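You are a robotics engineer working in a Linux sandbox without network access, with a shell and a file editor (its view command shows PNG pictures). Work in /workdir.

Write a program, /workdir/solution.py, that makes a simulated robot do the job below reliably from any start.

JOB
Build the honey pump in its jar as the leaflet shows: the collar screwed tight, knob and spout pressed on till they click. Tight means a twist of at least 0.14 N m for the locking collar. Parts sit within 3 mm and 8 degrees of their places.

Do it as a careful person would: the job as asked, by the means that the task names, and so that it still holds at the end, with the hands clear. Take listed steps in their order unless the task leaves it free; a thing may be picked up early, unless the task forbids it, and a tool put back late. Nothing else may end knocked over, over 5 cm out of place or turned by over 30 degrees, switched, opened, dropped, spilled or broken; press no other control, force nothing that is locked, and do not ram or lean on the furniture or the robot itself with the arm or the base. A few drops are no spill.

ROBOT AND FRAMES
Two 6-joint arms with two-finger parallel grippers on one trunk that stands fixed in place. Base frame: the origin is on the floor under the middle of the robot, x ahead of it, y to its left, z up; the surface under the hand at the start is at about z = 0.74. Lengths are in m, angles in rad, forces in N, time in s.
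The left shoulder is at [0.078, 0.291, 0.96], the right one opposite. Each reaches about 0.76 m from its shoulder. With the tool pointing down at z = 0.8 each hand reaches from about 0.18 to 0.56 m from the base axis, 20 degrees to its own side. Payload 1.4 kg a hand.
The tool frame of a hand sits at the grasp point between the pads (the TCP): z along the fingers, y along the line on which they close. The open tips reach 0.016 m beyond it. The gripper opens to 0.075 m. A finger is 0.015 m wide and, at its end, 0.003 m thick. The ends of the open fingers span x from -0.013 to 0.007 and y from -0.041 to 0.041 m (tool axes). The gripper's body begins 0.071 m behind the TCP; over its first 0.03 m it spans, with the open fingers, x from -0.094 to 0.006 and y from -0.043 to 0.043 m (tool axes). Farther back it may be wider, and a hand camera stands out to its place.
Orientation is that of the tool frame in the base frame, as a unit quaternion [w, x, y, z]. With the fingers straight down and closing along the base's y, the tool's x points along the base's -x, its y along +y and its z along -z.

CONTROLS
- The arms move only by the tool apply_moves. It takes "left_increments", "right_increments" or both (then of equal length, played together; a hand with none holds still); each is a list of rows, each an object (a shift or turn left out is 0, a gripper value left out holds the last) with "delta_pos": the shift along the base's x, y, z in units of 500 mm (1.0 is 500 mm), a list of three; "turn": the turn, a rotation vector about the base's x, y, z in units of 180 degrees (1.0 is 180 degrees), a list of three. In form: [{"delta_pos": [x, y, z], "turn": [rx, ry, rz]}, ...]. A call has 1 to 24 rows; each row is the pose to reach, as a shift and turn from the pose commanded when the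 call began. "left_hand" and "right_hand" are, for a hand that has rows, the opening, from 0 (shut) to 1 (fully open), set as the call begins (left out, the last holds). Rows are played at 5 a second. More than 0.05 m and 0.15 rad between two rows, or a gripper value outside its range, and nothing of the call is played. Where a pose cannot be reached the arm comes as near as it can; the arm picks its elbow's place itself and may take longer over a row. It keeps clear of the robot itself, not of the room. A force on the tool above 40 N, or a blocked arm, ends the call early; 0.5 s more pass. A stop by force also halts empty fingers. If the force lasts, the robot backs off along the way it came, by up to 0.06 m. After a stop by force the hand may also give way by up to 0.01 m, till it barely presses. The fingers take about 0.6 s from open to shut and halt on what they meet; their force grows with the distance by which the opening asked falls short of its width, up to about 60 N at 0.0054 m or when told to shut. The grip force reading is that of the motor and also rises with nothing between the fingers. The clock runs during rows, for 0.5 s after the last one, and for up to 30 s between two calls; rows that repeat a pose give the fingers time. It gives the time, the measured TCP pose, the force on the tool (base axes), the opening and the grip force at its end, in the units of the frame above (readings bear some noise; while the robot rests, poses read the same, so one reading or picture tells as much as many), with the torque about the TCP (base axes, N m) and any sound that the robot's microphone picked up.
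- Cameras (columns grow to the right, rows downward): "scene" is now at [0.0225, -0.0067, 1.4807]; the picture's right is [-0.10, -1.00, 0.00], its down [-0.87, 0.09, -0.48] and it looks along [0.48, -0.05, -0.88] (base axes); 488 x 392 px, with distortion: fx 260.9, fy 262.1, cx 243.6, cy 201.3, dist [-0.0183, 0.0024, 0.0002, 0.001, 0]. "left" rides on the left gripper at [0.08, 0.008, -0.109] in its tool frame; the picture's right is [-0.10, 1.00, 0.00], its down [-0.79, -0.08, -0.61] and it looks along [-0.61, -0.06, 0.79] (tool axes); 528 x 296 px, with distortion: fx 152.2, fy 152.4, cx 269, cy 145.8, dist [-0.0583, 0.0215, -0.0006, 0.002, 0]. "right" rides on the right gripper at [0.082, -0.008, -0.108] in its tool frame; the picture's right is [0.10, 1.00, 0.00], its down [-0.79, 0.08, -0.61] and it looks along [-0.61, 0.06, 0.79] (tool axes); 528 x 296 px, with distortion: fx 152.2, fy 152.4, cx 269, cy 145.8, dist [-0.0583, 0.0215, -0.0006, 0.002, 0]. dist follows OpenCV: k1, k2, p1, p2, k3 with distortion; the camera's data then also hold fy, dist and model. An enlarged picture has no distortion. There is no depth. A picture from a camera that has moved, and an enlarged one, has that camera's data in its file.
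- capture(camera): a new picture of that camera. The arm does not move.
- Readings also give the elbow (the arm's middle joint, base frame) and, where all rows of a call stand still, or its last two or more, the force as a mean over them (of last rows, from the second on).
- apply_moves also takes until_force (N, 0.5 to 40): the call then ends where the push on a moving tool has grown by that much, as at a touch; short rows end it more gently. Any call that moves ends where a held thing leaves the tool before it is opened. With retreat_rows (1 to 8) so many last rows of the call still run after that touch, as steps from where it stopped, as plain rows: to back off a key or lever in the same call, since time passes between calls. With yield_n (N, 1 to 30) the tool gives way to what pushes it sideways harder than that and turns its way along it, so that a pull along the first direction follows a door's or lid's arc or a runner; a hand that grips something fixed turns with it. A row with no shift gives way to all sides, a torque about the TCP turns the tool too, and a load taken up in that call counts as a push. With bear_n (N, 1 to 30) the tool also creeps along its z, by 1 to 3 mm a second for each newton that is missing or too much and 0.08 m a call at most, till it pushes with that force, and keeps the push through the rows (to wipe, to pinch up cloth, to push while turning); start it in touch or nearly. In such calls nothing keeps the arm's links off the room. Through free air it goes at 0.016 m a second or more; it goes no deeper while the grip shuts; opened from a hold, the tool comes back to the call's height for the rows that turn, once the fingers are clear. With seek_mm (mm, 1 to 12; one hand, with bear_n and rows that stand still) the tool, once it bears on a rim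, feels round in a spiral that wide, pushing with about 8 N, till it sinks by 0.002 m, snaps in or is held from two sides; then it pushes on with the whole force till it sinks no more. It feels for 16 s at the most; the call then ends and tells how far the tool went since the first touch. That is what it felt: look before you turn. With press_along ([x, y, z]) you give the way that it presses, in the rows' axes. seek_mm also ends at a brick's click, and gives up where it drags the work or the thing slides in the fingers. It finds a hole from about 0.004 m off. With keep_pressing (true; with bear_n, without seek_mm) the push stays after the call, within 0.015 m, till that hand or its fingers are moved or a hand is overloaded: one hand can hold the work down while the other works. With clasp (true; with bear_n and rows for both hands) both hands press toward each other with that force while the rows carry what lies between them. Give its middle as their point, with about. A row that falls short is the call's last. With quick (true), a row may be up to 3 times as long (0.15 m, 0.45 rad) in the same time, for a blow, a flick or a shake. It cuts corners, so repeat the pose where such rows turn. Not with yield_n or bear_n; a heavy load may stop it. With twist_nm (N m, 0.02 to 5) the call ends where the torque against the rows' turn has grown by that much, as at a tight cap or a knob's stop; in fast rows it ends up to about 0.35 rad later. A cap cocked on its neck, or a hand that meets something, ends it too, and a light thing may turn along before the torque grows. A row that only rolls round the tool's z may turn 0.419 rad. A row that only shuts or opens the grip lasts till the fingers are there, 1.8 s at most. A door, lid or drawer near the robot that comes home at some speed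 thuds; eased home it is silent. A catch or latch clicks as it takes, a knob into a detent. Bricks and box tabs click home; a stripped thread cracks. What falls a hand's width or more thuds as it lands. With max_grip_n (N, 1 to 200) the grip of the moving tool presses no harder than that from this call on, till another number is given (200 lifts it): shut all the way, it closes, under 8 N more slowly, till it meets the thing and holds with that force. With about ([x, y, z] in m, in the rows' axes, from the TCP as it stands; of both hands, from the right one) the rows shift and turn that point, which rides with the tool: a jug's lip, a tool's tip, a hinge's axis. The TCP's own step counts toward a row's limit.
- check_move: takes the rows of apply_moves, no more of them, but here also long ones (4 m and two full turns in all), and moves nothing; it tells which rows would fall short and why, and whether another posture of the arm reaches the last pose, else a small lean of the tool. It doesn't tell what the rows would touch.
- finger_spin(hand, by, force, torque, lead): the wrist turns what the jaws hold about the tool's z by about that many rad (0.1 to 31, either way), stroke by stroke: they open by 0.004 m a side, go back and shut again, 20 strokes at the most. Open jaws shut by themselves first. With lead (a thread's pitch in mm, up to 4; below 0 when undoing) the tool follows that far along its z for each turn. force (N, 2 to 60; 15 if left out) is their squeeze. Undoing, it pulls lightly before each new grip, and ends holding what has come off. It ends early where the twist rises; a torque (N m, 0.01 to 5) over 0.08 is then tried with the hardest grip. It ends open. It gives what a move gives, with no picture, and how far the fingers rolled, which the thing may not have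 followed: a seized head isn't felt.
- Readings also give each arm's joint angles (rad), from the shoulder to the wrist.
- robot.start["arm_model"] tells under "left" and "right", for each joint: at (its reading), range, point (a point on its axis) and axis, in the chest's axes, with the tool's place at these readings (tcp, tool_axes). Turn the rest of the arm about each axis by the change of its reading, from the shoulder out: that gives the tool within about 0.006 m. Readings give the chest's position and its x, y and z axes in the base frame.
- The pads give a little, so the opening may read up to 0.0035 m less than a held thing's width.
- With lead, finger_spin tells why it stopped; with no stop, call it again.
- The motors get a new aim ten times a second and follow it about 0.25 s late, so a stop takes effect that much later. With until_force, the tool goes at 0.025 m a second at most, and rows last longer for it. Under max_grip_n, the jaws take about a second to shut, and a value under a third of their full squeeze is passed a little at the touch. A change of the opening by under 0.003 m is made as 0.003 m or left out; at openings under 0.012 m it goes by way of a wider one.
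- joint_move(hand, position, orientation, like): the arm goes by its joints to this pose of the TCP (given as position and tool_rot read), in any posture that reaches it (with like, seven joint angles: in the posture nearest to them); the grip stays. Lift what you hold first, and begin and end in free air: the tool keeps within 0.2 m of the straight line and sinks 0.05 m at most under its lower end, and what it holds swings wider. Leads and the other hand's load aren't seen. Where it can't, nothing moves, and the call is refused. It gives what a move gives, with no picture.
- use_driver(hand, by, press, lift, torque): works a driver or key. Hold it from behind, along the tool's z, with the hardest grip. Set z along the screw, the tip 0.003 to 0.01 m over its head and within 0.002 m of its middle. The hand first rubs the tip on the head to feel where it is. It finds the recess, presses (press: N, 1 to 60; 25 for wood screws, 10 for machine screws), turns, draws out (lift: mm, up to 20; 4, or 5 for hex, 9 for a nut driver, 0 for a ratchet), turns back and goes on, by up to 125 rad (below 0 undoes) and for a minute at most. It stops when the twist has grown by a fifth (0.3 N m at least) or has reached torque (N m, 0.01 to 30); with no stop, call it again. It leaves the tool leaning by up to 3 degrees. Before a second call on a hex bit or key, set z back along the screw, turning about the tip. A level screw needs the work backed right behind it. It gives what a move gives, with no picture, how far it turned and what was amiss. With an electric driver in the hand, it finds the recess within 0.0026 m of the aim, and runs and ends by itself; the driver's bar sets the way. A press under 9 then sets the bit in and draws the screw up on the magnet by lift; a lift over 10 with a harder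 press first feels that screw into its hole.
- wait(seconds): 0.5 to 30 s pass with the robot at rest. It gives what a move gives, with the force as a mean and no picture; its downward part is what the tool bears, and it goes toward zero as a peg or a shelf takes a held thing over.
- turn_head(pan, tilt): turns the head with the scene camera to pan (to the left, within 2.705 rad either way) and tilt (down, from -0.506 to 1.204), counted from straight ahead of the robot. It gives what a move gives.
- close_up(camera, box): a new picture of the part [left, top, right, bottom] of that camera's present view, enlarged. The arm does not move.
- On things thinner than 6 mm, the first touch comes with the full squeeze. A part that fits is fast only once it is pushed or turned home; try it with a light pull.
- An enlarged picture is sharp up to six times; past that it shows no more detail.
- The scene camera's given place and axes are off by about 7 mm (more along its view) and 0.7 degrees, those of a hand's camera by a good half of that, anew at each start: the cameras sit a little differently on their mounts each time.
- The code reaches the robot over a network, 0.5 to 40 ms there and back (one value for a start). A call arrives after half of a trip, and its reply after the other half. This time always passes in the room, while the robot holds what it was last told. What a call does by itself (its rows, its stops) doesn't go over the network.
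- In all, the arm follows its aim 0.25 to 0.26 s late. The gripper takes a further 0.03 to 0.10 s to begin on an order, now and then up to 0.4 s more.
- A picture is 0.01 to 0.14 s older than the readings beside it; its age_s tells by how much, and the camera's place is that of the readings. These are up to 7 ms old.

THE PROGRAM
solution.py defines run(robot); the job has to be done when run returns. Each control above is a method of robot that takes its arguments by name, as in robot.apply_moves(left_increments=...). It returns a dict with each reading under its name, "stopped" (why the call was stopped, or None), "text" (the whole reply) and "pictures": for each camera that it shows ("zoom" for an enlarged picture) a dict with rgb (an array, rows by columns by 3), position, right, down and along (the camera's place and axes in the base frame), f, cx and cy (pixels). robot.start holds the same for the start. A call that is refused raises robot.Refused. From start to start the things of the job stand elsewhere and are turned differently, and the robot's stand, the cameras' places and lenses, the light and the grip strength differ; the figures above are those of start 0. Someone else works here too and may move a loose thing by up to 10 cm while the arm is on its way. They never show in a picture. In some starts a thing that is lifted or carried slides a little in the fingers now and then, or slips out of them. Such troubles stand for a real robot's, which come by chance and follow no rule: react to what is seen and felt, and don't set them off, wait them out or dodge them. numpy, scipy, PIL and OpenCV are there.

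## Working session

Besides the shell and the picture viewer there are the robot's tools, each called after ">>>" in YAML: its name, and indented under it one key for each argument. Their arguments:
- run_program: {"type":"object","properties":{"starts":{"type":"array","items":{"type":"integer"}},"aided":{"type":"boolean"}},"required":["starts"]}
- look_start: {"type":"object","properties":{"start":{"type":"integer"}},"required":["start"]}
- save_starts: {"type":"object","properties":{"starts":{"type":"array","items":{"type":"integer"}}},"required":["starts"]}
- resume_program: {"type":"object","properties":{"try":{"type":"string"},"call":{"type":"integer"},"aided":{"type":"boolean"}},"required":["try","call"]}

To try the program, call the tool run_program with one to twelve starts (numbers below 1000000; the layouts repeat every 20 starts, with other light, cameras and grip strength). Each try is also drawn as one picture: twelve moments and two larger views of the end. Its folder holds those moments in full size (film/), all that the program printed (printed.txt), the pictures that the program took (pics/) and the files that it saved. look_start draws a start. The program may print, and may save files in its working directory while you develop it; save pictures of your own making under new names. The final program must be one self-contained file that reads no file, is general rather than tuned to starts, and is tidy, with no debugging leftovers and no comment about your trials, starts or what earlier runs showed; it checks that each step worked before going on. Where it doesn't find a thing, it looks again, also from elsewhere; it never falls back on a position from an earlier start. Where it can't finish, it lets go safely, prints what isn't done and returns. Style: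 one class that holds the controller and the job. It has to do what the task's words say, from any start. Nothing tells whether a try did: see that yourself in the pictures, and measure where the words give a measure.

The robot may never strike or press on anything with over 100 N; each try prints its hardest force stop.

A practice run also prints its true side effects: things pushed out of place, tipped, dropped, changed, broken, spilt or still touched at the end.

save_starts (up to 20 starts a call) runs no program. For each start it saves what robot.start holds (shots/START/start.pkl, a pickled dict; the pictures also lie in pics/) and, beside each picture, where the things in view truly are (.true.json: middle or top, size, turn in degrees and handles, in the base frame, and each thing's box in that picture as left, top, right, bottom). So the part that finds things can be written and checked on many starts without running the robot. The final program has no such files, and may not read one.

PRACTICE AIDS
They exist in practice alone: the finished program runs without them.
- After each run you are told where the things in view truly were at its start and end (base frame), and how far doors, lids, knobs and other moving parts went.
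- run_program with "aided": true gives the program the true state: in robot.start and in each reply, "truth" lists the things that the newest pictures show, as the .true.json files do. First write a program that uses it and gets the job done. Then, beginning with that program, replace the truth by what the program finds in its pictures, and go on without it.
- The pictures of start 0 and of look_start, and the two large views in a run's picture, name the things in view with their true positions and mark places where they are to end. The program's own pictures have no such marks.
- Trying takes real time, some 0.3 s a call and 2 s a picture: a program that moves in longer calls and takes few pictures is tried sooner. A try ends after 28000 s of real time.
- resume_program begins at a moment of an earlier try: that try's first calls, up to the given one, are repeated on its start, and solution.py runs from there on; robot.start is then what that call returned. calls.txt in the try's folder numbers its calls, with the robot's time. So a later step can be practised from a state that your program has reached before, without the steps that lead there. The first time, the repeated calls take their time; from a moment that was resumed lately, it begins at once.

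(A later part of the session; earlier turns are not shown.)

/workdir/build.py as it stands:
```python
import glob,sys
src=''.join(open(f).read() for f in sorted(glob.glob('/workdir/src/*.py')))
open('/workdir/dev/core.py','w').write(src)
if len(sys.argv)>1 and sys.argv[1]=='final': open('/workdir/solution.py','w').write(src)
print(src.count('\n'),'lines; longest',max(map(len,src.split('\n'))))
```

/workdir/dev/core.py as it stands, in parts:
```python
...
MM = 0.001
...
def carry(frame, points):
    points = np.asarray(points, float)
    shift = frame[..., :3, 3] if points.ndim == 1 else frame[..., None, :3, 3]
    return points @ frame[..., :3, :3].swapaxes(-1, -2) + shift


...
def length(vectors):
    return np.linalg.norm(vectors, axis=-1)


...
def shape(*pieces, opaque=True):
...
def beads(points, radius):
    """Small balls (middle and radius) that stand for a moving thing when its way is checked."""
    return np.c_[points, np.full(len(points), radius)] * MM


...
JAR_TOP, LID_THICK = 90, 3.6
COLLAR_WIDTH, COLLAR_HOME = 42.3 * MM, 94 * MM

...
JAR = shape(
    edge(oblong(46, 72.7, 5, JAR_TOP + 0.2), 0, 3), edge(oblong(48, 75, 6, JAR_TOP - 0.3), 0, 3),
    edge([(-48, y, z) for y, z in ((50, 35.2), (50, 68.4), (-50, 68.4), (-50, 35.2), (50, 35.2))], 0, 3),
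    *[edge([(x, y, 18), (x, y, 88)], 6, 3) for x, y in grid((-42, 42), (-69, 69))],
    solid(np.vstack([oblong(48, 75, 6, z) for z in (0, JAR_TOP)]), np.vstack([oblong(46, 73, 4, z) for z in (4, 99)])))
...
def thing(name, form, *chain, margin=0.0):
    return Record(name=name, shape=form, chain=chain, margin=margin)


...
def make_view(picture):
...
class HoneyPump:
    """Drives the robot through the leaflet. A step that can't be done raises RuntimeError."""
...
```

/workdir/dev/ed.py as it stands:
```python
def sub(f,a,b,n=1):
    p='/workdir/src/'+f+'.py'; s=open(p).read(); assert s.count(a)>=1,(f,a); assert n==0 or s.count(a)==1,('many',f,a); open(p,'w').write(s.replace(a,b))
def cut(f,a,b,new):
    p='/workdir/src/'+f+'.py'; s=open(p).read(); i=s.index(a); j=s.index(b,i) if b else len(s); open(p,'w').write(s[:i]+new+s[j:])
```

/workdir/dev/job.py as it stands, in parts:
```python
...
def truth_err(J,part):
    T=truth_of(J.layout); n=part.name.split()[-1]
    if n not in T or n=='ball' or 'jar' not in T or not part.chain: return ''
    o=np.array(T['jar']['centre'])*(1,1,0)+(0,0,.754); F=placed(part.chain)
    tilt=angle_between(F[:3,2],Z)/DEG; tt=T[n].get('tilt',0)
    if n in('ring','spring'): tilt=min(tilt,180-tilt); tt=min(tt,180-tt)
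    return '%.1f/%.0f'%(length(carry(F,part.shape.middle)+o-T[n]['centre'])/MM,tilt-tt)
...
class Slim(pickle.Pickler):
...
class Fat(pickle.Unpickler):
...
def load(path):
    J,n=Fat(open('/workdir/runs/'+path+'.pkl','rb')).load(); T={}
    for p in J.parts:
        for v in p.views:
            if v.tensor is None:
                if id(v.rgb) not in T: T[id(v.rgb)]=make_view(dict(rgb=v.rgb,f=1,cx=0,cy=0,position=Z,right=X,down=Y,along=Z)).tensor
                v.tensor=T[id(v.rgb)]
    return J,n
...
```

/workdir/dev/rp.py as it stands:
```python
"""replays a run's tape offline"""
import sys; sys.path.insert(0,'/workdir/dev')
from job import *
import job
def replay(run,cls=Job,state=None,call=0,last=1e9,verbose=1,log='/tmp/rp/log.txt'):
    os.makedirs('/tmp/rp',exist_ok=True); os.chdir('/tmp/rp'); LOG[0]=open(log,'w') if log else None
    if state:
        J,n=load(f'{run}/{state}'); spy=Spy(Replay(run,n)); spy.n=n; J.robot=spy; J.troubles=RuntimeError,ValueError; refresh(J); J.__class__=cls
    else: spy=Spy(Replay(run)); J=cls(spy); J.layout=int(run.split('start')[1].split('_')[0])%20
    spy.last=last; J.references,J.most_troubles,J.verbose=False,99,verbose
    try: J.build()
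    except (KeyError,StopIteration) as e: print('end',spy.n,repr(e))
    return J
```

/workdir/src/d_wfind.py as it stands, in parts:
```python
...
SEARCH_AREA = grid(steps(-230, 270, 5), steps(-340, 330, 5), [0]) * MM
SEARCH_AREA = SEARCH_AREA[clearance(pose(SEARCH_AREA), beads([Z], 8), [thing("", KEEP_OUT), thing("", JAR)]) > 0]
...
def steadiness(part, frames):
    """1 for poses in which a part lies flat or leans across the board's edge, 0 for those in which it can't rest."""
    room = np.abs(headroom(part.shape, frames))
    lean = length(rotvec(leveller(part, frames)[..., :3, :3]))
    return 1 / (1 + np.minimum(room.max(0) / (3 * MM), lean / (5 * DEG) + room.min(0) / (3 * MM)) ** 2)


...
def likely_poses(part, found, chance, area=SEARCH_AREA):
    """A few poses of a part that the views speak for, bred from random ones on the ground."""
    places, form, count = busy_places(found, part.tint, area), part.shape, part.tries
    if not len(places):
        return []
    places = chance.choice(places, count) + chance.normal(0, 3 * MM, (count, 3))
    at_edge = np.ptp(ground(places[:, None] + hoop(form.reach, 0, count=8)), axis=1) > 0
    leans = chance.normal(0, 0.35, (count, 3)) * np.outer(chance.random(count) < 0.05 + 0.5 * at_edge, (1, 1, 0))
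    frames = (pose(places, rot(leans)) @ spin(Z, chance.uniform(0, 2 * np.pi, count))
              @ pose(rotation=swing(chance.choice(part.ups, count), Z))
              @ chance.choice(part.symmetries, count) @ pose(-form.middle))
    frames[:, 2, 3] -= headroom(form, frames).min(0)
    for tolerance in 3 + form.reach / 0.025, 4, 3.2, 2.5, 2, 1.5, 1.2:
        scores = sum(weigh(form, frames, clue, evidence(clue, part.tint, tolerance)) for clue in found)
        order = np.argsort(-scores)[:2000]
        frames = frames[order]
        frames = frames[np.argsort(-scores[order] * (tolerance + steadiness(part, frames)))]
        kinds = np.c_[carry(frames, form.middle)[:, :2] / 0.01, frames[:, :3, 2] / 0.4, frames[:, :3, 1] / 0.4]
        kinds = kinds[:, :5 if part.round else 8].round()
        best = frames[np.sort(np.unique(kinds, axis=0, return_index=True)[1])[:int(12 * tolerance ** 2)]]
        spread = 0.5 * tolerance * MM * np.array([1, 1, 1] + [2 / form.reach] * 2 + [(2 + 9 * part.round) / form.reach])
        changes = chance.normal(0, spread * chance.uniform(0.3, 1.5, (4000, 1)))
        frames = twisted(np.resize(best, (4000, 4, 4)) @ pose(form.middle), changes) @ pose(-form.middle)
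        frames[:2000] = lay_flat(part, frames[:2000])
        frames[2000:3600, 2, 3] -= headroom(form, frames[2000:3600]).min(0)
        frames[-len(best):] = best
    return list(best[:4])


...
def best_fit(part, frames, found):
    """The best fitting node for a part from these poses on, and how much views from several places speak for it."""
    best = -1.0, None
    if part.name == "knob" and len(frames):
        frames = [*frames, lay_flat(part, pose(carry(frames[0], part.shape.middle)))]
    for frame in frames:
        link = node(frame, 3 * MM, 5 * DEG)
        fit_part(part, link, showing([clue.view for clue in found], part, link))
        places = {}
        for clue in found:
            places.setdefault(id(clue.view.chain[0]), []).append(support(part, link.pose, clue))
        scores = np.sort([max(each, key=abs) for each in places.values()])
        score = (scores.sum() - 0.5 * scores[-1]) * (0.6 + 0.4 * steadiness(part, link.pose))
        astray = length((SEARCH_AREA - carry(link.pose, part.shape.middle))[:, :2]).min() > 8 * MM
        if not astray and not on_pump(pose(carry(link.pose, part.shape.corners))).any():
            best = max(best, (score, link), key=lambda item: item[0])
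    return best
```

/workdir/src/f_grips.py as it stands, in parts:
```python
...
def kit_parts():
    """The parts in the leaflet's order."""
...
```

```bash
cd /workdir; export OMP_NUM_THREADS=1 OPENBLAS_NUM_THREADS=1; mkdir -p /tmp/fs; cat > /tmp/dump1.py <<'E'
import sys; sys.path.insert(0,'/workdir/dev')
from rp import *
job.save_state=lambda *a: None
job.mont=lambda *a,**k: None
for run in sys.argv[1:]:
    class K(Job):
        def shot(s,*a,**k): pass
        def survey(s,views):
            with open(f'/tmp/fs/{run}.pkl','wb') as f: Slim(f).dump(views)
            raise KeyError('stop')
    t=time.time()
    try: replay(run,K,log=f'/tmp/rp/log{run}.txt')
    except Exception as e: print(run,repr(e))
    print(run,time.time()-t,flush=True)
E
(python3 /tmp/dump1.py $(ls runs | grep ^070) 067_start46 067_start43 067_start3006 067_start3034 > /tmp/d1.txt 2>&1 &
python3 /tmp/dump1.py $(ls runs | grep ^068) > /tmp/d2.txt 2>&1 ; wait); cat /tmp/d1.txt /tmp/d2.txt | grep -v ^end; ls -la /tmp/fs
```

```text
070_start200 4.545273780822754
070_start201 4.558285474777222
070_start204 4.409830331802368
070_start206 4.433320760726929
070_start208 4.505467414855957
070_start211 4.747087478637695
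070_start213 4.779080390930176
070_start214 4.8312296867370605
070_start215 4.388243198394775
070_start217 4.2630555629730225
070_start218 4.485702037811279
070_start219 4.765716075897217
067_start46 4.731677293777466
067_start43 4.62707257270813
067_start3006 4.771576404571533
067_start3034 4.7731969356536865
068_start1000 4.702124834060669
068_start1002 4.573669910430908
068_start1003 4.272777557373047
068_start147 4.650080442428589
068_start148 4.948507070541382
068_start149 4.874848127365112
068_start150 4.673075437545776
068_start152 4.411672830581665
068_start154 4.219341993331909
068_start156 3.998905897140503
068_start157 4.223906517028809
068_start3005 4.646561861038208
total 161956
drwxr-xr-x 2 agent agent    4096 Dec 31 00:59 .
drwxrwxrwt 7 root  root     4096 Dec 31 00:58 ..
-rw-r--r-- 1 agent agent 5921810 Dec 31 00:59 067_start3006.pkl
-rw-r--r-- 1 agent agent 5919234 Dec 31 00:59 067_start3034.pkl
-rw-r--r-- 1 agent agent 5916652 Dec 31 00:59 067_start43.pkl
-rw-r--r-- 1 agent agent 5919234 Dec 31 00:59 067_start46.pkl
-rw-r--r-- 1 agent agent 5919232 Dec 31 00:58 068_start1000.pkl
-rw-r--r-- 1 agent agent 5919222 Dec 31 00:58 068_start1002.pkl
-rw-r--r-- 1 agent agent 5921792 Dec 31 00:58 068_start1003.pkl
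-rw-r--r-- 1 agent agent 5921810 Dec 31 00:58 068_start147.pkl
-rw-r--r-- 1 agent agent 5921798 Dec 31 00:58 068_start148.pkl
-rw-r--r-- 1 agent agent 5921810 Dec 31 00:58 068_start149.pkl
-rw-r--r-- 1 agent agent 5921810 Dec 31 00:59 068_start150.pkl
-rw-r--r-- 1 agent agent 5919222 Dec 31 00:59 068_start152.pkl
-rw-r--r-- 1 agent agent 5919234 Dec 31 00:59 068_start154.pkl
-rw-r--r-- 1 agent agent 5921804 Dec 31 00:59 068_start156.pkl
-rw-r--r-- 1 agent agent 5919222 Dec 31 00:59 068_start157.pkl
-rw-r--r-- 1 agent agent 5921798 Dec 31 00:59 068_start3005.pkl
-rw-r--r-- 1 agent agent 5921810 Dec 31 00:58 070_start200.pkl
-rw-r--r-- 1 agent agent 5921810 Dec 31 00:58 070_start201.pkl
-rw-r--r-- 1 agent agent 5919234 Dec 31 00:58 070_start204.pkl
-rw-r--r-- 1 agent agent 5921810 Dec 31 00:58 070_start206.pkl
-rw-r--r-- 1 agent agent 5921810 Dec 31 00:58 070_start208.pkl
-rw-r--r-- 1 agent agent 5921798 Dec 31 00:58 070_start211.pkl
-rw-r--r-- 1 agent agent 5919234 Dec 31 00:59 070_start213.pkl
-rw-r--r-- 1 agent agent 5921810 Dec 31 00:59 070_start214.pkl
-rw-r--r-- 1 agent agent 5919234 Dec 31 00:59 070_start215.pkl
-rw-r--r-- 1 agent agent 5921810 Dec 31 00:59 070_start217.pkl
-rw-r--r-- 1 agent agent 5919234 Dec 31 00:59 070_start218.pkl
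-rw-r--r-- 1 agent agent 5921798 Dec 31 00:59 070_start219.pkl
```

```bash
cd /workdir; cat src/f_grips.py | sed -n 1,400p | grep -n "def kit_parts" ; grep -n "homes\|tries" src/*.py; sed -n 1,60p src/g_control.py
```

```text
87:def kit_parts():
src/d_vision.py:312:    """Places a camera's node from afar: tries its motions, and refines the best few by the kit's edges."""
src/d_wfind.py:139:    places, form, count = busy_places(found, part.tint, area), part.shape, part.tries
src/d_wfind.py:147:              @ chance.choice(part.symmetries, count) @ pose(-form.middle))
src/f_grips.py:60:def kit_part(name, ups, tries, *ways, tint="plain", force=60, weight=0.0, steady=2, turns=True, flips=False, tees=(),
src/f_grips.py:68:    symmetries = spin(Z, steps(0, 345, 15) * DEG if turns else [0.0])
src/f_grips.py:70:        symmetries = np.vstack([symmetries, pose(2 * form.middle, rot(np.pi * X)) @ symmetries])
src/f_grips.py:75:    homes = [pose(np.r_[tee, 14] * MM) for tee in tees]
src/f_grips.py:76:    return Record(name=name, shape=form, ups=unit(ups), rests=unit(ups[:steady]), tries=tries, tint=tint, force=force,
src/f_grips.py:77:                  weight=weight, round=turns, symmetries=symmetries, releases=np.array([*symmetries, *leans]),
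src/f_grips.py:79:                  beads=beads(points[thinned(len(points), 97)] / MM, 0), homes=homes, chain=tuple(map(node, homes)),
src/f_grips.py:84:    return 2 * DETOUR * (np.arange(len(part.releases)) >= len(part.symmetries))
src/i_survey.py:21:        frames = part.guesses + (part.homes + likely_poses(part, found, self.chance) if afresh else [])
src/j_plan.py:54:        frames = pose(-np.outer(depths, Z))[:, None] @ self.gate_pose(gates[-1]) @ part.symmetries
src/j_plan.py:94:        puts, picks = (holds + release_costs(part)[:, None]).min(2), holds[:, :, :len(part.symmetries)].min(2)
src/j_plan.py:123:        frames, things = placed(part.chain) @ part.symmetries, self.standing(part)
src/j_plan.py:146:        return Record(arm=self.arms[side], grip=part.symmetries[turn] @ part.grips.tools[k], width=part.grips.widths[k],
src/j_plan.py:165:        ends = pose(shifts)[:, None] @ frame @ part.symmetries
src/k_handle.py:186:        offs = length(twist(self.gate_pose(gate) @ part.symmetries, self.held_pose(arm))[:, 3:])
src/k_handle.py:187:        turn, rocks = part.symmetries[offs.argmin()], [spin(axis, 2.5 * DEG) for axis in (Y, -Y, X, -X)]
src/l_job.py:72:            return arm, part.symmetries[turn], part.seat.depths[depth]


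# ---------------------------------------------------------------- the controller and the job

class HoneyPump:
    """Drives the robot through the leaflet. A step that can't be done raises RuntimeError."""

    def __init__(self, robot):
        self.robot = robot
        self.troubles = RuntimeError, ValueError, robot.Refused
        self.reply = robot.start
        self.arms = [self.make_arm(name, side) for name, side in SIDES.items()]
        self.scene = Record(name="scene", lens=robot.start["pictures"]["scene"], chain=None)
        self.fixtures, self.leaflet = [], []
        self.parts = kit_parts()
        self.kit = Record(**{part.name.replace(" ", "_"): part for part in self.parts})
        self.chance = np.random.default_rng(0)
        self.clicked = self.swaying = False
        self.set_seats()

    def make_arm(self, name, side):
        lens, shoulder = self.reply["pictures"][name], pose((0.06, 0.3 * side, 0.96))
        told = self.told_tool(name)
        arm = Record(name=name, side=side, lens=lens, shoulder=shoulder, foot=shoulder, flaws=FLAW_MEAN,
                     doubt=np.diag(FLAW_SPREAD ** 2), flank=np.zeros(6), way=np.ones(6), part=None,
                     angles=joint_angles(inverse(shoulder) @ told), width=FULL_OPENING, placed=False, push=0.0,
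                     mount=node(inverse(told) @ told_camera(lens), 4 * MM, 0.1 * DEG))
        arm.aim = arm.wanted = arm.angles
        arm.rests = resting_postures(arm, np.array(self.reply["pictures"]["scene"]["position"]))
        self.renew(arm)
        return arm

    # ---- readings

    def told_tool(self, name):
        turn = Rotation.from_quat(np.roll(self.reply[name + "_tool_rot"], -1))
        return pose(self.reply[name + "_position"], turn.as_matrix())

    def take(self, reply):
        self.reply = reply
        self.clicked |= re.search("heard:.*(snap|click)", reply["text"]) is not None
        for arm in self.arms:
            angles = joint_angles(inverse(arm.shoulder) @ self.told_tool(arm.name))
            moved = length(tool_at(angles)[:3, 3] - tool_at(arm.angles)[:3, 3]) > 0.15 * MM
            width, arm.width = arm.width, reply[arm.name + "_width"]
            if moved or abs(width - arm.width) > 0.15 * MM or np.abs(angles - arm.angles).max() > 0.004:
                self.swaying |= np.abs(angles - arm.angles).max() > 0.05
                note_travel(arm, angles)
                self.renew(arm)

    def renew(self, arm):
        """Gives the arm new nodes for where it is now; earlier views keep the ones that they saw."""
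        tool, _, doubt = tool_doubt(arm)
        arm.tool = node(tool)
        arm.tool.weight = np.linalg.inv(doubt)
        arm.chain = arm.tool, arm.mount
        frames = true_links(arm, arm.angles)
        pieces = [(arm.name + " finger", FINGER_SHAPES[side], arm.tool, node(pose(side * arm.width / 2 * Y)))
                  for side in (-1, 1)]
        pieces += [("palm", PALM, arm.tool), *[("limb", form, node(frames[k])) for k, form in LIMB_SHAPES.items()]]
```

```bash
cd /workdir; export OMP_NUM_THREADS=1 OPENBLAS_NUM_THREADS=1; sed -n 55,125p src/f_grips.py; cat > /tmp/evs.py <<'E'
import sys,glob; sys.path.insert(0,'/workdir/dev')
from job import *
tag,half,seeds=sys.argv[1],int(sys.argv[2]),[int(a) for a in sys.argv[3].split(',')]
pat=sys.argv[4] if len(sys.argv)>4 else '*'
files=sorted(glob.glob(f'/tmp/fs/{pat}.pkl')); files=files[half::2] if half<2 else files
for f in files:
    V=Fat(open(f,'rb')).load()
    for v in V: v.tensor=make_view(dict(rgb=v.rgb,f=1,cx=0,cy=0,position=Z,right=X,down=Y,along=Z)).tensor
    for seed in seeds:
        J=HoneyPump.__new__(HoneyPump); J.parts=kit_parts(); J.chance=np.random.default_rng(seed); J.layout=int(f.split('start')[1][:-4])%20
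        t=time.process_time(); J.survey(V); t=time.process_time()-t
        bad=[]
        for p in J.parts:
            e=truth_err(J,p)
            if not p.chain or (e and (float(e.split('/')[0])>3.5 or abs(float(e.split('/')[1]))>12)): bad.append(f'{p.name} {p.score:.2f} {e or None}')
        print(tag,f[8:-4],seed,'%.0fs'%t,'spout %.2f'%J.parts[-1].score,'BAD' if bad else '',bad or '',flush=True)
E
(python3 /tmp/evs.py old 0 1 > /tmp/e0.txt 2>&1 & python3 /tmp/evs.py old 1 1 > /tmp/e1.txt 2>&1; wait); cat /tmp/e0.txt /tmp/e1.txt | sort
```

```text
def fitting(item, tools, openings, ways):
    """Which grips the open fingers can slide into along these ways without touching the part itself."""
    return np.min([hand_room(pose(-back * MM * ways) @ tools, openings, [item]) for back in (0, 8, 16, 28)], 0) > 2 * MM


def kit_part(name, ups, tries, *ways, tint="plain", force=60, weight=0.0, steady=2, turns=True, flips=False, tees=(),
             leans=()):
    """A part of the pump, which may be alike when turned or flipped.

    Ups are its directions that may point up as it lies; the first few are steady enough for setting it down.
    Leans are poses, relative to a lying one, in which it can be let go and then sinks onto that side.
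    """
    form = SHAPES[name.split()[-1]]
    symmetries = spin(Z, steps(0, 345, 15) * DEG if turns else [0.0])
    if flips:
        symmetries = np.vstack([symmetries, pose(2 * form.middle, rot(np.pi * X)) @ symmetries])
    tools, widths, costs = map(np.concatenate, zip(*ways))
    item = thing(name, form)
    free = (hand_room(tools, widths + 3 * MM, [item]) > 1 * MM) & fitting(item, tools, widths + SPARE, tools[:, :3, 2])
    points = np.vstack([form.corners, form.edges[form.edges[:, 6] == 0, :3]])
    homes = [pose(np.r_[tee, 14] * MM) for tee in tees]
    return Record(name=name, shape=form, ups=unit(ups), rests=unit(ups[:steady]), tries=tries, tint=tint, force=force,
                  weight=weight, round=turns, symmetries=symmetries, releases=np.array([*symmetries, *leans]),
                  grips=Record(tools=tools[free], widths=widths[free], costs=costs[free]),
                  beads=beads(points[thinned(len(points), 97)] / MM, 0), homes=homes, chain=tuple(map(node, homes)),
                  views=[], tried=[], guesses=[], over_pump=False, done=False)


def release_costs(part):
    return 2 * DETOUR * (np.arange(len(part.releases)) >= len(part.symmetries))


def kit_parts():
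    """The parts in the leaflet's order."""
    around, upright = hoop(1, 0, count=24)[1:], hoop(1, 0, count=12)[1:, ::-1]
    on_its_pipe = pose(35.7 * MM * Z) @ spin(X, [-55 * DEG]) @ pose(-35.7 * MM * Z)
    return [
        kit_part("body", [Z, X, -X], 40000, grips([(*BARREL, 100)], around, 31.6, (2, 8)),
                 grips([(*OUTLET, 90)], around, 24.5, (2, 8), 0.4), grips([(*BARREL, 55)], [Y, -Y], 31.6, (2, 8)),
                 weight=3.8, steady=3, turns=False),
        *[kit_part(name, [Z], 3000, grips([(0, 0, 0)], [Y], 16, (9, 11.5), aside=0.5), force=10, tees=[tee])
          for name, tee in zip(("first ball", "second ball"), TEES)],
        kit_part("spring", [Z, X, -Z], 20000, grips(grid([0], [0], (7, 14, 27.5)), [Y], 22), force=15, flips=True),
        kit_part("plunger", [Z, X - 0.09 * Z, Z], 10000, grips(grid([0], [0], (58, 72)), [Y], 9.7),
                 grips(grid([0], [0], (30, 44)), [Y], 9.7, (8, 12), 0.3),
                 grips([(0, 0, 6.5)], [Y], 22.5, (8, 12), 0.3)),
        kit_part("lid", [Z], 15000, grips(grid([38.2], (-12, 0, 12), [19]), [X, -X], 9.5),
                 grips(grid([38.2], [0], (17, 23)), [Y, -Y], 48.8, (4, 8, 11, 13), 0.3), weight=1.0, turns=False),
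        kit_part("collar", [Z, X, Z, -Z], 20000, grips(grid([0], [0], (14, 19)), [Y], 42.3)),
        kit_part("ring", [Z, X, -Z], 3000, grips(grid([0], [0], (5.5, 7.5)), [Y], 23.6, (8, 11, 13.5)),
                 tint="yellow", force=25, flips=True),
        kit_part("knob", [Z, X, -Z], 4000, grips(grid([0], [0], (6, 9)), [Y], 38, (8, 11, 13)),
                 grips([(0, 0, 13)], [Y], 38, (8, 11, 13), 0.5), tint="red"),
        kit_part("spout", [(x, side, z) for x, z in ((0, -0.27), (0.15, 0.27)) for side in (-1, 1)], 60000,
                 grips([(0, 0, 8)], around, 25, (6, 11)),
                 grips([(-1, 0, 25)], [Y, -Y], 10.6, (6, 11)),
                 grips(grid((-28, -50), [0], [35.7]), upright, 10.6, (8, 12), 1.0), turns=False, leans=on_its_pipe)]
old 067_start3006 1 16s spout 0.55  
old 067_start3034 1 16s spout 0.35 BAD ['knob 0.49 6.5/-104']
old 067_start43 1 15s spout 0.50  
old 067_start46 1 15s spout -1.00 BAD ['spout -1.00 None']
old 068_start1000 1 14s spout 0.39  
old 068_start1002 1 16s spout 0.71 BAD ['second ball 0.01 None', 'spring 0.44 5.1/-0']
old 068_start1003 1 14s spout 0.37 BAD ['knob 0.54 7.0/0']
old 068_start147 1 14s spout 0.34  
old 068_start148 1 15s spout -1.00 BAD ['spout -1.00 None']
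old 068_start149 1 15s spout 0.36  
old 068_start150 1 15s spout 0.11  
old 068_start152 1 15s spout 0.32  
old 068_start154 1 17s spout 0.37 BAD ['collar 0.40 5.1/1', 'knob 0.47 7.6/-178']
old 068_start156 1 17s spout 0.44 BAD ['spring 0.24 6.8/-0']
old 068_start157 1 19s spout 0.52  
old 068_start3005 1 19s spout 0.41  
old 070_start200 1 17s spout 0.44  
old 070_start201 1 15s spout 0.45  
old 070_start204 1 17s spout 0.29  
old 070_start206 1 16s spout 0.53  
old 070_start208 1 17s spout -1.00 BAD ['spout -1.00 None']
old 070_start211 1 16s spout 0.37  
old 070_start213 1 16s spout 0.68  
old 070_start214 1 16s spout 0.39 BAD ['collar 0.10 4.4/119']
old 070_start215 1 18s spout -1.00 BAD ['spout -1.00 None']
old 070_start217 1 17s spout 0.59  
old 070_start218 1 15s spout 0.42  
old 070_start219 1 16s spout 0.43  
```

```bash
cd /workdir; export OMP_NUM_THREADS=1 OPENBLAS_NUM_THREADS=1; sed -n 1,40p src/a_head.py; grep -n "SEARCH_AREA\|on_pump" src/*.py; grep -n "def beads" -A6 src/*.py; grep -n "def carry" -A6 src/*.py
```

```text
"""Builds the honey pump in its jar, step by step as the leaflet shows.

All places are held in the kit's frame: its origin is on the board under the middle of the jar,
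x points away from the robot and z up. Cameras and parts are placed in it by fitting the outlines
of their models to the edges in the pictures.
"""
import contextlib
import itertools
import re
from types import SimpleNamespace as Record

import cv2
import numpy as np
from scipy.sparse.csgraph import dijkstra
from scipy.spatial import ConvexHull
from scipy.spatial.transform import Rotation

MM = 0.001
DEG = np.pi / 180
X, Y, Z = np.eye(3)
REACH = np.repeat([1, 0.04], 3)


# ---------------------------------------------------------------- rigid motions
# These take single vectors and poses (4 x 4) as well as stacks of them.

def rot(vectors):
    vectors = np.array(vectors, float)
    return Rotation.from_rotvec(vectors.reshape(-1, 3)).as_matrix().reshape(vectors.shape + (3,))


def rotvec(matrices):
    return Rotation.from_matrix(matrices.reshape(-1, 3, 3)).as_rotvec().reshape(matrices.shape[:-1])


def pose(position=(0, 0, 0), rotation=np.eye(3)):
    frame = np.zeros(np.broadcast_shapes(np.shape(position)[:-1], rotation.shape[:-2]) + (4, 4))
    frame[..., :3, :3], frame[..., :3, 3], frame[..., 3, 3] = rotation, position, 1
    return frame

src/d_wfind.py:5:SEARCH_AREA = grid(steps(-230, 270, 5), steps(-340, 330, 5), [0]) * MM
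src/d_wfind.py:6:SEARCH_AREA = SEARCH_AREA[clearance(pose(SEARCH_AREA), beads([Z], 8), [thing("", KEEP_OUT), thing("", JAR)]) > 0]
src/d_wfind.py:15:def on_pump(frame):
src/d_wfind.py:137:def likely_poses(part, found, chance, area=SEARCH_AREA):
src/d_wfind.py:221:        astray = length((SEARCH_AREA - carry(link.pose, part.shape.middle))[:, :2]).min() > 8 * MM
src/d_wfind.py:222:        if not astray and not on_pump(pose(carry(link.pose, part.shape.corners))).any():
src/g_control.py:80:        part.chain, part.over_pump = (node(frame, 3 * MM, 5 * DEG),), on_pump(frame)
src/i_survey.py:47:        if on_pump(placed(part.chain)):
src/i_survey.py:54:            near = SEARCH_AREA[length((SEARCH_AREA - middle)[:, :2]) < 20 * MM]
src/k_handle.py:71:        self.glide(arm, pose((max(depth + HOVER, 0) if on_pump(held) else LIFT) * Z) @ true_links(arm, arm.wanted)[6])
src/l_job.py:117:        near = on_pump(placed(part.chain)) if part.chain else part.over_pump
src/l_job.py:174:                    if close or on_pump(self.held_pose(arm)):
src/b_shapes.py:91:def beads(points, radius):
src/b_shapes.py-92-    """Small balls (middle and radius) that stand for a moving thing when its way is checked."""
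src/b_shapes.py-93-    return np.c_[points, np.full(len(points), radius)] * MM
src/a_head.py:51:def carry(frame, points):
src/a_head.py-52-    points = np.asarray(points, float)
src/a_head.py-53-    shift = frame[..., :3, 3] if points.ndim == 1 else frame[..., None, :3, 3]
src/a_head.py-54-    return points @ frame[..., :3, :3].swapaxes(-1, -2) + shift
src/a_head.py-55-
src/a_head.py-56-
src/a_head.py-57-def twist(first, second):
```

```bash
cd /workdir; export OMP_NUM_THREADS=1 OPENBLAS_NUM_THREADS=1; cat > /tmp/ed1.py <<'E'
import sys; sys.path.insert(0,'/workdir/dev')
from ed import sub, cut
sub('a_head','from scipy.spatial import ConvexHull','from scipy.spatial import ConvexHull, KDTree')
sub('d_wfind','''thing("", JAR)]) > 0]
''','''thing("", JAR)]) > 0]
SEARCH_TREE = KDTree(SEARCH_AREA[:, :2])
''')
sub('d_wfind','''def on_pump(frame):
    """Whether a part in this pose is in the jar or over it."""
    return (np.abs(frame[..., :2, 3]) < (44 * MM, 70 * MM)).all(-1)
''','''def over_jar(points):
    return (np.abs(points[..., :2]) < (44 * MM, 70 * MM)).all(-1)


def on_pump(frame):
    """Whether a part in this pose is in the jar or over it."""
    return over_jar(frame[..., :3, 3])


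def misplaced(part, frames):
    """Whether a loose part in these poses reaches into the jar or lies outside the area that is searched."""
    astray = SEARCH_TREE.query(carry(frames, part.shape.middle)[..., :2])[0] > 8 * MM
    return astray | over_jar(carry(frames, part.beads[:, :3])).any(-1)
''')
sub('d_wfind','''def likely_poses(part, found''','''def ranks(kinds):
    """For each row, how many of the rows before it round to the same values."""
    kind = np.unique(kinds.round().astype(int), axis=0, return_inverse=True)[1].ravel()
    order = np.argsort(kind, kind="stable")
    return (np.arange(len(kind)) - np.searchsorted(kind[order], kind[order]))[np.argsort(order)]


def varied(part, frames, count):
    """The first of these poses that differ from each other; no region gets over half of them while others have any."""
    kinds = np.c_[carry(frames, part.shape.middle)[:, :2] / 0.01, frames[:, :3, 2] / 0.4, frames[:, :3, 1] / 0.4]
    distinct = np.flatnonzero(ranks(kinds[:, :5 if part.round else 8]) == 0)
    crowded = ranks(kinds[distinct, :2] / 12) >= count // 2
    return frames[distinct[np.argsort(crowded, kind="stable")[:count]]]


def likely_poses(part, found''')
cut('d_wfind','''        frames = frames[order]
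''','''        spread = 0.5''','''        order = order[~misplaced(part, frames[order])]
        if not len(order):
            return []
        frames = frames[order[np.argsort(-scores[order] * (tolerance + steadiness(part, frames[order])))]]
        best = varied(part, frames, int(14 * tolerance ** 2))
''')
sub('d_wfind','return list(best[:4])','return list(varied(part, best, 6))')
cut('d_wfind','''        astray = length((SEARCH_AREA - carry(link''','''            best = max(best''','''        if not misplaced(part, link.pose):
''')
sub('c_parts','42.3 * MM, 94 * MM','42.3 * MM, 95 * MM')
E
python3 /tmp/ed1.py; python3 build.py; sed -n 145,190p src/d_wfind.py; grep -n "COLLAR_HOME" -B8 -A8 src/j_plan.py
(python3 /tmp/evs.py new 0 1 > /tmp/e0.txt 2>&1 & python3 /tmp/evs.py new 1 1 > /tmp/e1.txt 2>&1; wait); cat /tmp/e0.txt /tmp/e1.txt | sort
```

```text
2229 lines; longest 120
    return places[votes[0] > 3 * votes[1]]


def ranks(kinds):
    """For each row, how many of the rows before it round to the same values."""
    kind = np.unique(kinds.round().astype(int), axis=0, return_inverse=True)[1].ravel()
    order = np.argsort(kind, kind="stable")
    return (np.arange(len(kind)) - np.searchsorted(kind[order], kind[order]))[np.argsort(order)]


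def varied(part, frames, count):
    """The first of these poses that differ from each other; no region gets over half of them while others have any."""
    kinds = np.c_[carry(frames, part.shape.middle)[:, :2] / 0.01, frames[:, :3, 2] / 0.4, frames[:, :3, 1] / 0.4]
    distinct = np.flatnonzero(ranks(kinds[:, :5 if part.round else 8]) == 0)
    crowded = ranks(kinds[distinct, :2] / 12) >= count // 2
    return frames[distinct[np.argsort(crowded, kind="stable")[:count]]]


def likely_poses(part, found, chance, area=SEARCH_AREA):
    """A few poses of a part that the views speak for, bred from random ones on the ground."""
    places, form, count = busy_places(found, part.tint, area), part.shape, part.tries
    if not len(places):
        return []
    places = chance.choice(places, count) + chance.normal(0, 3 * MM, (count, 3))
    at_edge = np.ptp(ground(places[:, None] + hoop(form.reach, 0, count=8)), axis=1) > 0
    leans = chance.normal(0, 0.35, (count, 3)) * np.outer(chance.random(count) < 0.05 + 0.5 * at_edge, (1, 1, 0))
    frames = (pose(places, rot(leans)) @ spin(Z, chance.uniform(0, 2 * np.pi, count))
              @ pose(rotation=swing(chance.choice(part.ups, count), Z))
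              @ chance.choice(part.symmetries, count) @ pose(-form.middle))
    frames[:, 2, 3] -= headroom(form, frames).min(0)
    for tolerance in 3 + form.reach / 0.025, 4, 3.2, 2.5, 2, 1.5, 1.2:
        scores = sum(weigh(form, frames, clue, evidence(clue, part.tint, tolerance)) for clue in found)
        order = np.argsort(-scores)[:2000]
        order = order[~misplaced(part, frames[order])]
        if not len(order):
            return []
        frames = frames[order[np.argsort(-scores[order] * (tolerance + steadiness(part, frames[order])))]]
        best = varied(part, frames, int(14 * tolerance ** 2))
        spread = 0.5 * tolerance * MM * np.array([1, 1, 1] + [2 / form.reach] * 2 + [(2 + 9 * part.round) / form.reach])
        changes = chance.normal(0, spread * chance.uniform(0.3, 1.5, (4000, 1)))
        frames = twisted(np.resize(best, (4000, 4, 4)) @ pose(form.middle), changes) @ pose(-form.middle)
        frames[:2000] = lay_flat(part, frames[:2000])
        frames[2000:3600, 2, 3] -= headroom(form, frames[2000:3600]).min(0)
        frames[-len(best):] = best
    return list(varied(part, best, 6))

101-    def direct_costs(self, part):
102-        return np.array([self.seat_costs(arm, part, part.grips).min((0, 1)) for arm in self.arms]) + part.grips.costs
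103-
104-    def plan_strokes(self):
105-        """The arm, and its grip, that can turn the collar farthest at a stroke; and the collar's turns along it."""
106-        tools = tool_pose(17 * MM * Z, 0, steps(-40, 50, 5) * DEG) @ pose(np.array([2, 0, -6]) * MM)
107-        ways = Record(tools=tools, widths=np.full(len(tools), COLLAR_WIDTH))
108-        turns = spin(Z, steps(360, -360, -5) * DEG)
109:        frames = pose(np.r_[self.rest_pose(self.kit.collar)[:2, 3], COLLAR_HOME]) @ turns
110-        costs = np.array([self.hold_costs(arm, frames, ways, self.standing(), 0, RELEASE) for arm in self.arms])
111-        for count in range(25, 4, -2):
112-            sums = np.lib.stride_tricks.sliding_window_view(costs, count, axis=1).sum(-1)
113-            if np.isfinite(sums.min()):
114-                side, first, k = np.unravel_index(sums.argmin(), sums.shape)
115-                return self.arms[side], turns[first:first + count] @ tools[k]
116-        raise RuntimeError("no hand can turn the collar")
117-
new 067_start3006 1 19s spout 0.56  
new 067_start3034 1 19s spout 0.35 BAD ['knob 0.45 5.3/-101']
new 067_start43 1 19s spout 0.51  
new 067_start46 1 20s spout 0.24  
new 068_start1000 1 19s spout 0.38  
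new 068_start1002 1 22s spout 0.70 BAD ['second ball 0.02 None', 'spring 0.41 3.6/-0']
new 068_start1003 1 19s spout 0.36 BAD ['knob 0.54 7.0/0']
new 068_start147 1 20s spout 0.35  
new 068_start148 1 19s spout 0.29 BAD ['spout 0.29 5.6/-0']
new 068_start149 1 17s spout 0.46  
new 068_start150 1 18s spout 0.11  
new 068_start152 1 17s spout 0.34  
new 068_start154 1 17s spout 0.35 BAD ['collar 0.42 5.0/1', 'knob 0.46 7.7/-178', 'spout 0.35 5.5/0']
new 068_start156 1 17s spout 0.44  
new 068_start157 1 18s spout 0.53  
new 068_start3005 1 18s spout 0.41  
new 070_start200 1 18s spout 0.40  
new 070_start201 1 17s spout 0.46  
new 070_start204 1 17s spout 0.29  
new 070_start206 1 16s spout 0.54  
new 070_start208 1 18s spout 0.23 BAD ['spout 0.23 5.1/-2']
new 070_start211 1 17s spout 0.38  
new 070_start213 1 18s spout 0.68  
new 070_start214 1 19s spout 0.39 BAD ['collar 0.26 1.2/129']
new 070_start215 1 22s spout 0.17  
new 070_start217 1 21s spout 0.58  
new 070_start218 1 19s spout 0.42  
new 070_start219 1 19s spout 0.41 BAD ['spout 0.41 3.7/0']
```

```bash
cd /workdir; export OMP_NUM_THREADS=1 OPENBLAS_NUM_THREADS=1; (python3 /tmp/evs.py new 0 2,3 > /tmp/e0.txt 2>&1 & python3 /tmp/evs.py new 1 2,3 > /tmp/e1.txt 2>&1; wait); cat /tmp/e0.txt /tmp/e1.txt | sort | grep "BAD\|215\|150"
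```

```text
new 067_start3034 3 19s spout 0.34 BAD ['knob 0.48 5.8/-102']
new 068_start1002 2 21s spout 0.71 BAD ['second ball 0.10 None', 'spring 0.39 3.7/-0']
new 068_start1002 3 24s spout 0.72 BAD ['second ball 0.04 None', 'spring 0.37 5.1/-0']
new 068_start1003 2 19s spout 0.35 BAD ['knob 0.55 7.2/1']
new 068_start1003 3 19s spout 0.37 BAD ['knob 0.61 7.0/0']
new 068_start148 2 18s spout 0.18 BAD ['spout 0.18 4.9/-10']
new 068_start148 3 18s spout 0.17 BAD ['spout 0.17 4.7/-9']
new 068_start150 2 17s spout 0.11  
new 068_start150 3 18s spout 0.11  
new 068_start154 2 18s spout 0.37 BAD ['collar 0.40 4.9/1', 'knob 0.46 7.7/-177']
new 068_start154 3 17s spout 0.37 BAD ['collar 0.45 4.5/-0', 'knob 0.47 7.7/-178']
new 068_start156 2 17s spout 0.42 BAD ['spring 0.26 3.6/-0']
new 068_start156 3 17s spout 0.42 BAD ['spring 0.28 3.8/-0']
new 070_start200 3 17s spout 0.44 BAD ['collar 0.43 4.3/1']
new 070_start201 3 17s spout 0.46 BAD ['plunger 0.38 6.2/1']
new 070_start214 2 16s spout 0.39 BAD ['collar 0.23 6.6/118']
new 070_start214 3 16s spout 0.39 BAD ['collar 0.18 1.3/129']
new 070_start215 2 17s spout 0.18  
new 070_start215 3 17s spout 0.17  
new 070_start218 2 14s spout 0.42 BAD ['body 0.36 4.0/-2']
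new 070_start219 3 15s spout 0.25 BAD ['spout 0.25 5.3/2']
```

```bash
cd /workdir; cat dev/wrapper.py; cp dev/wrapper.py solution.py
```

```text
import sys; sys.path.insert(0,'/workdir/dev')
from job import *
def run(robot): play(robot,most=9)
```

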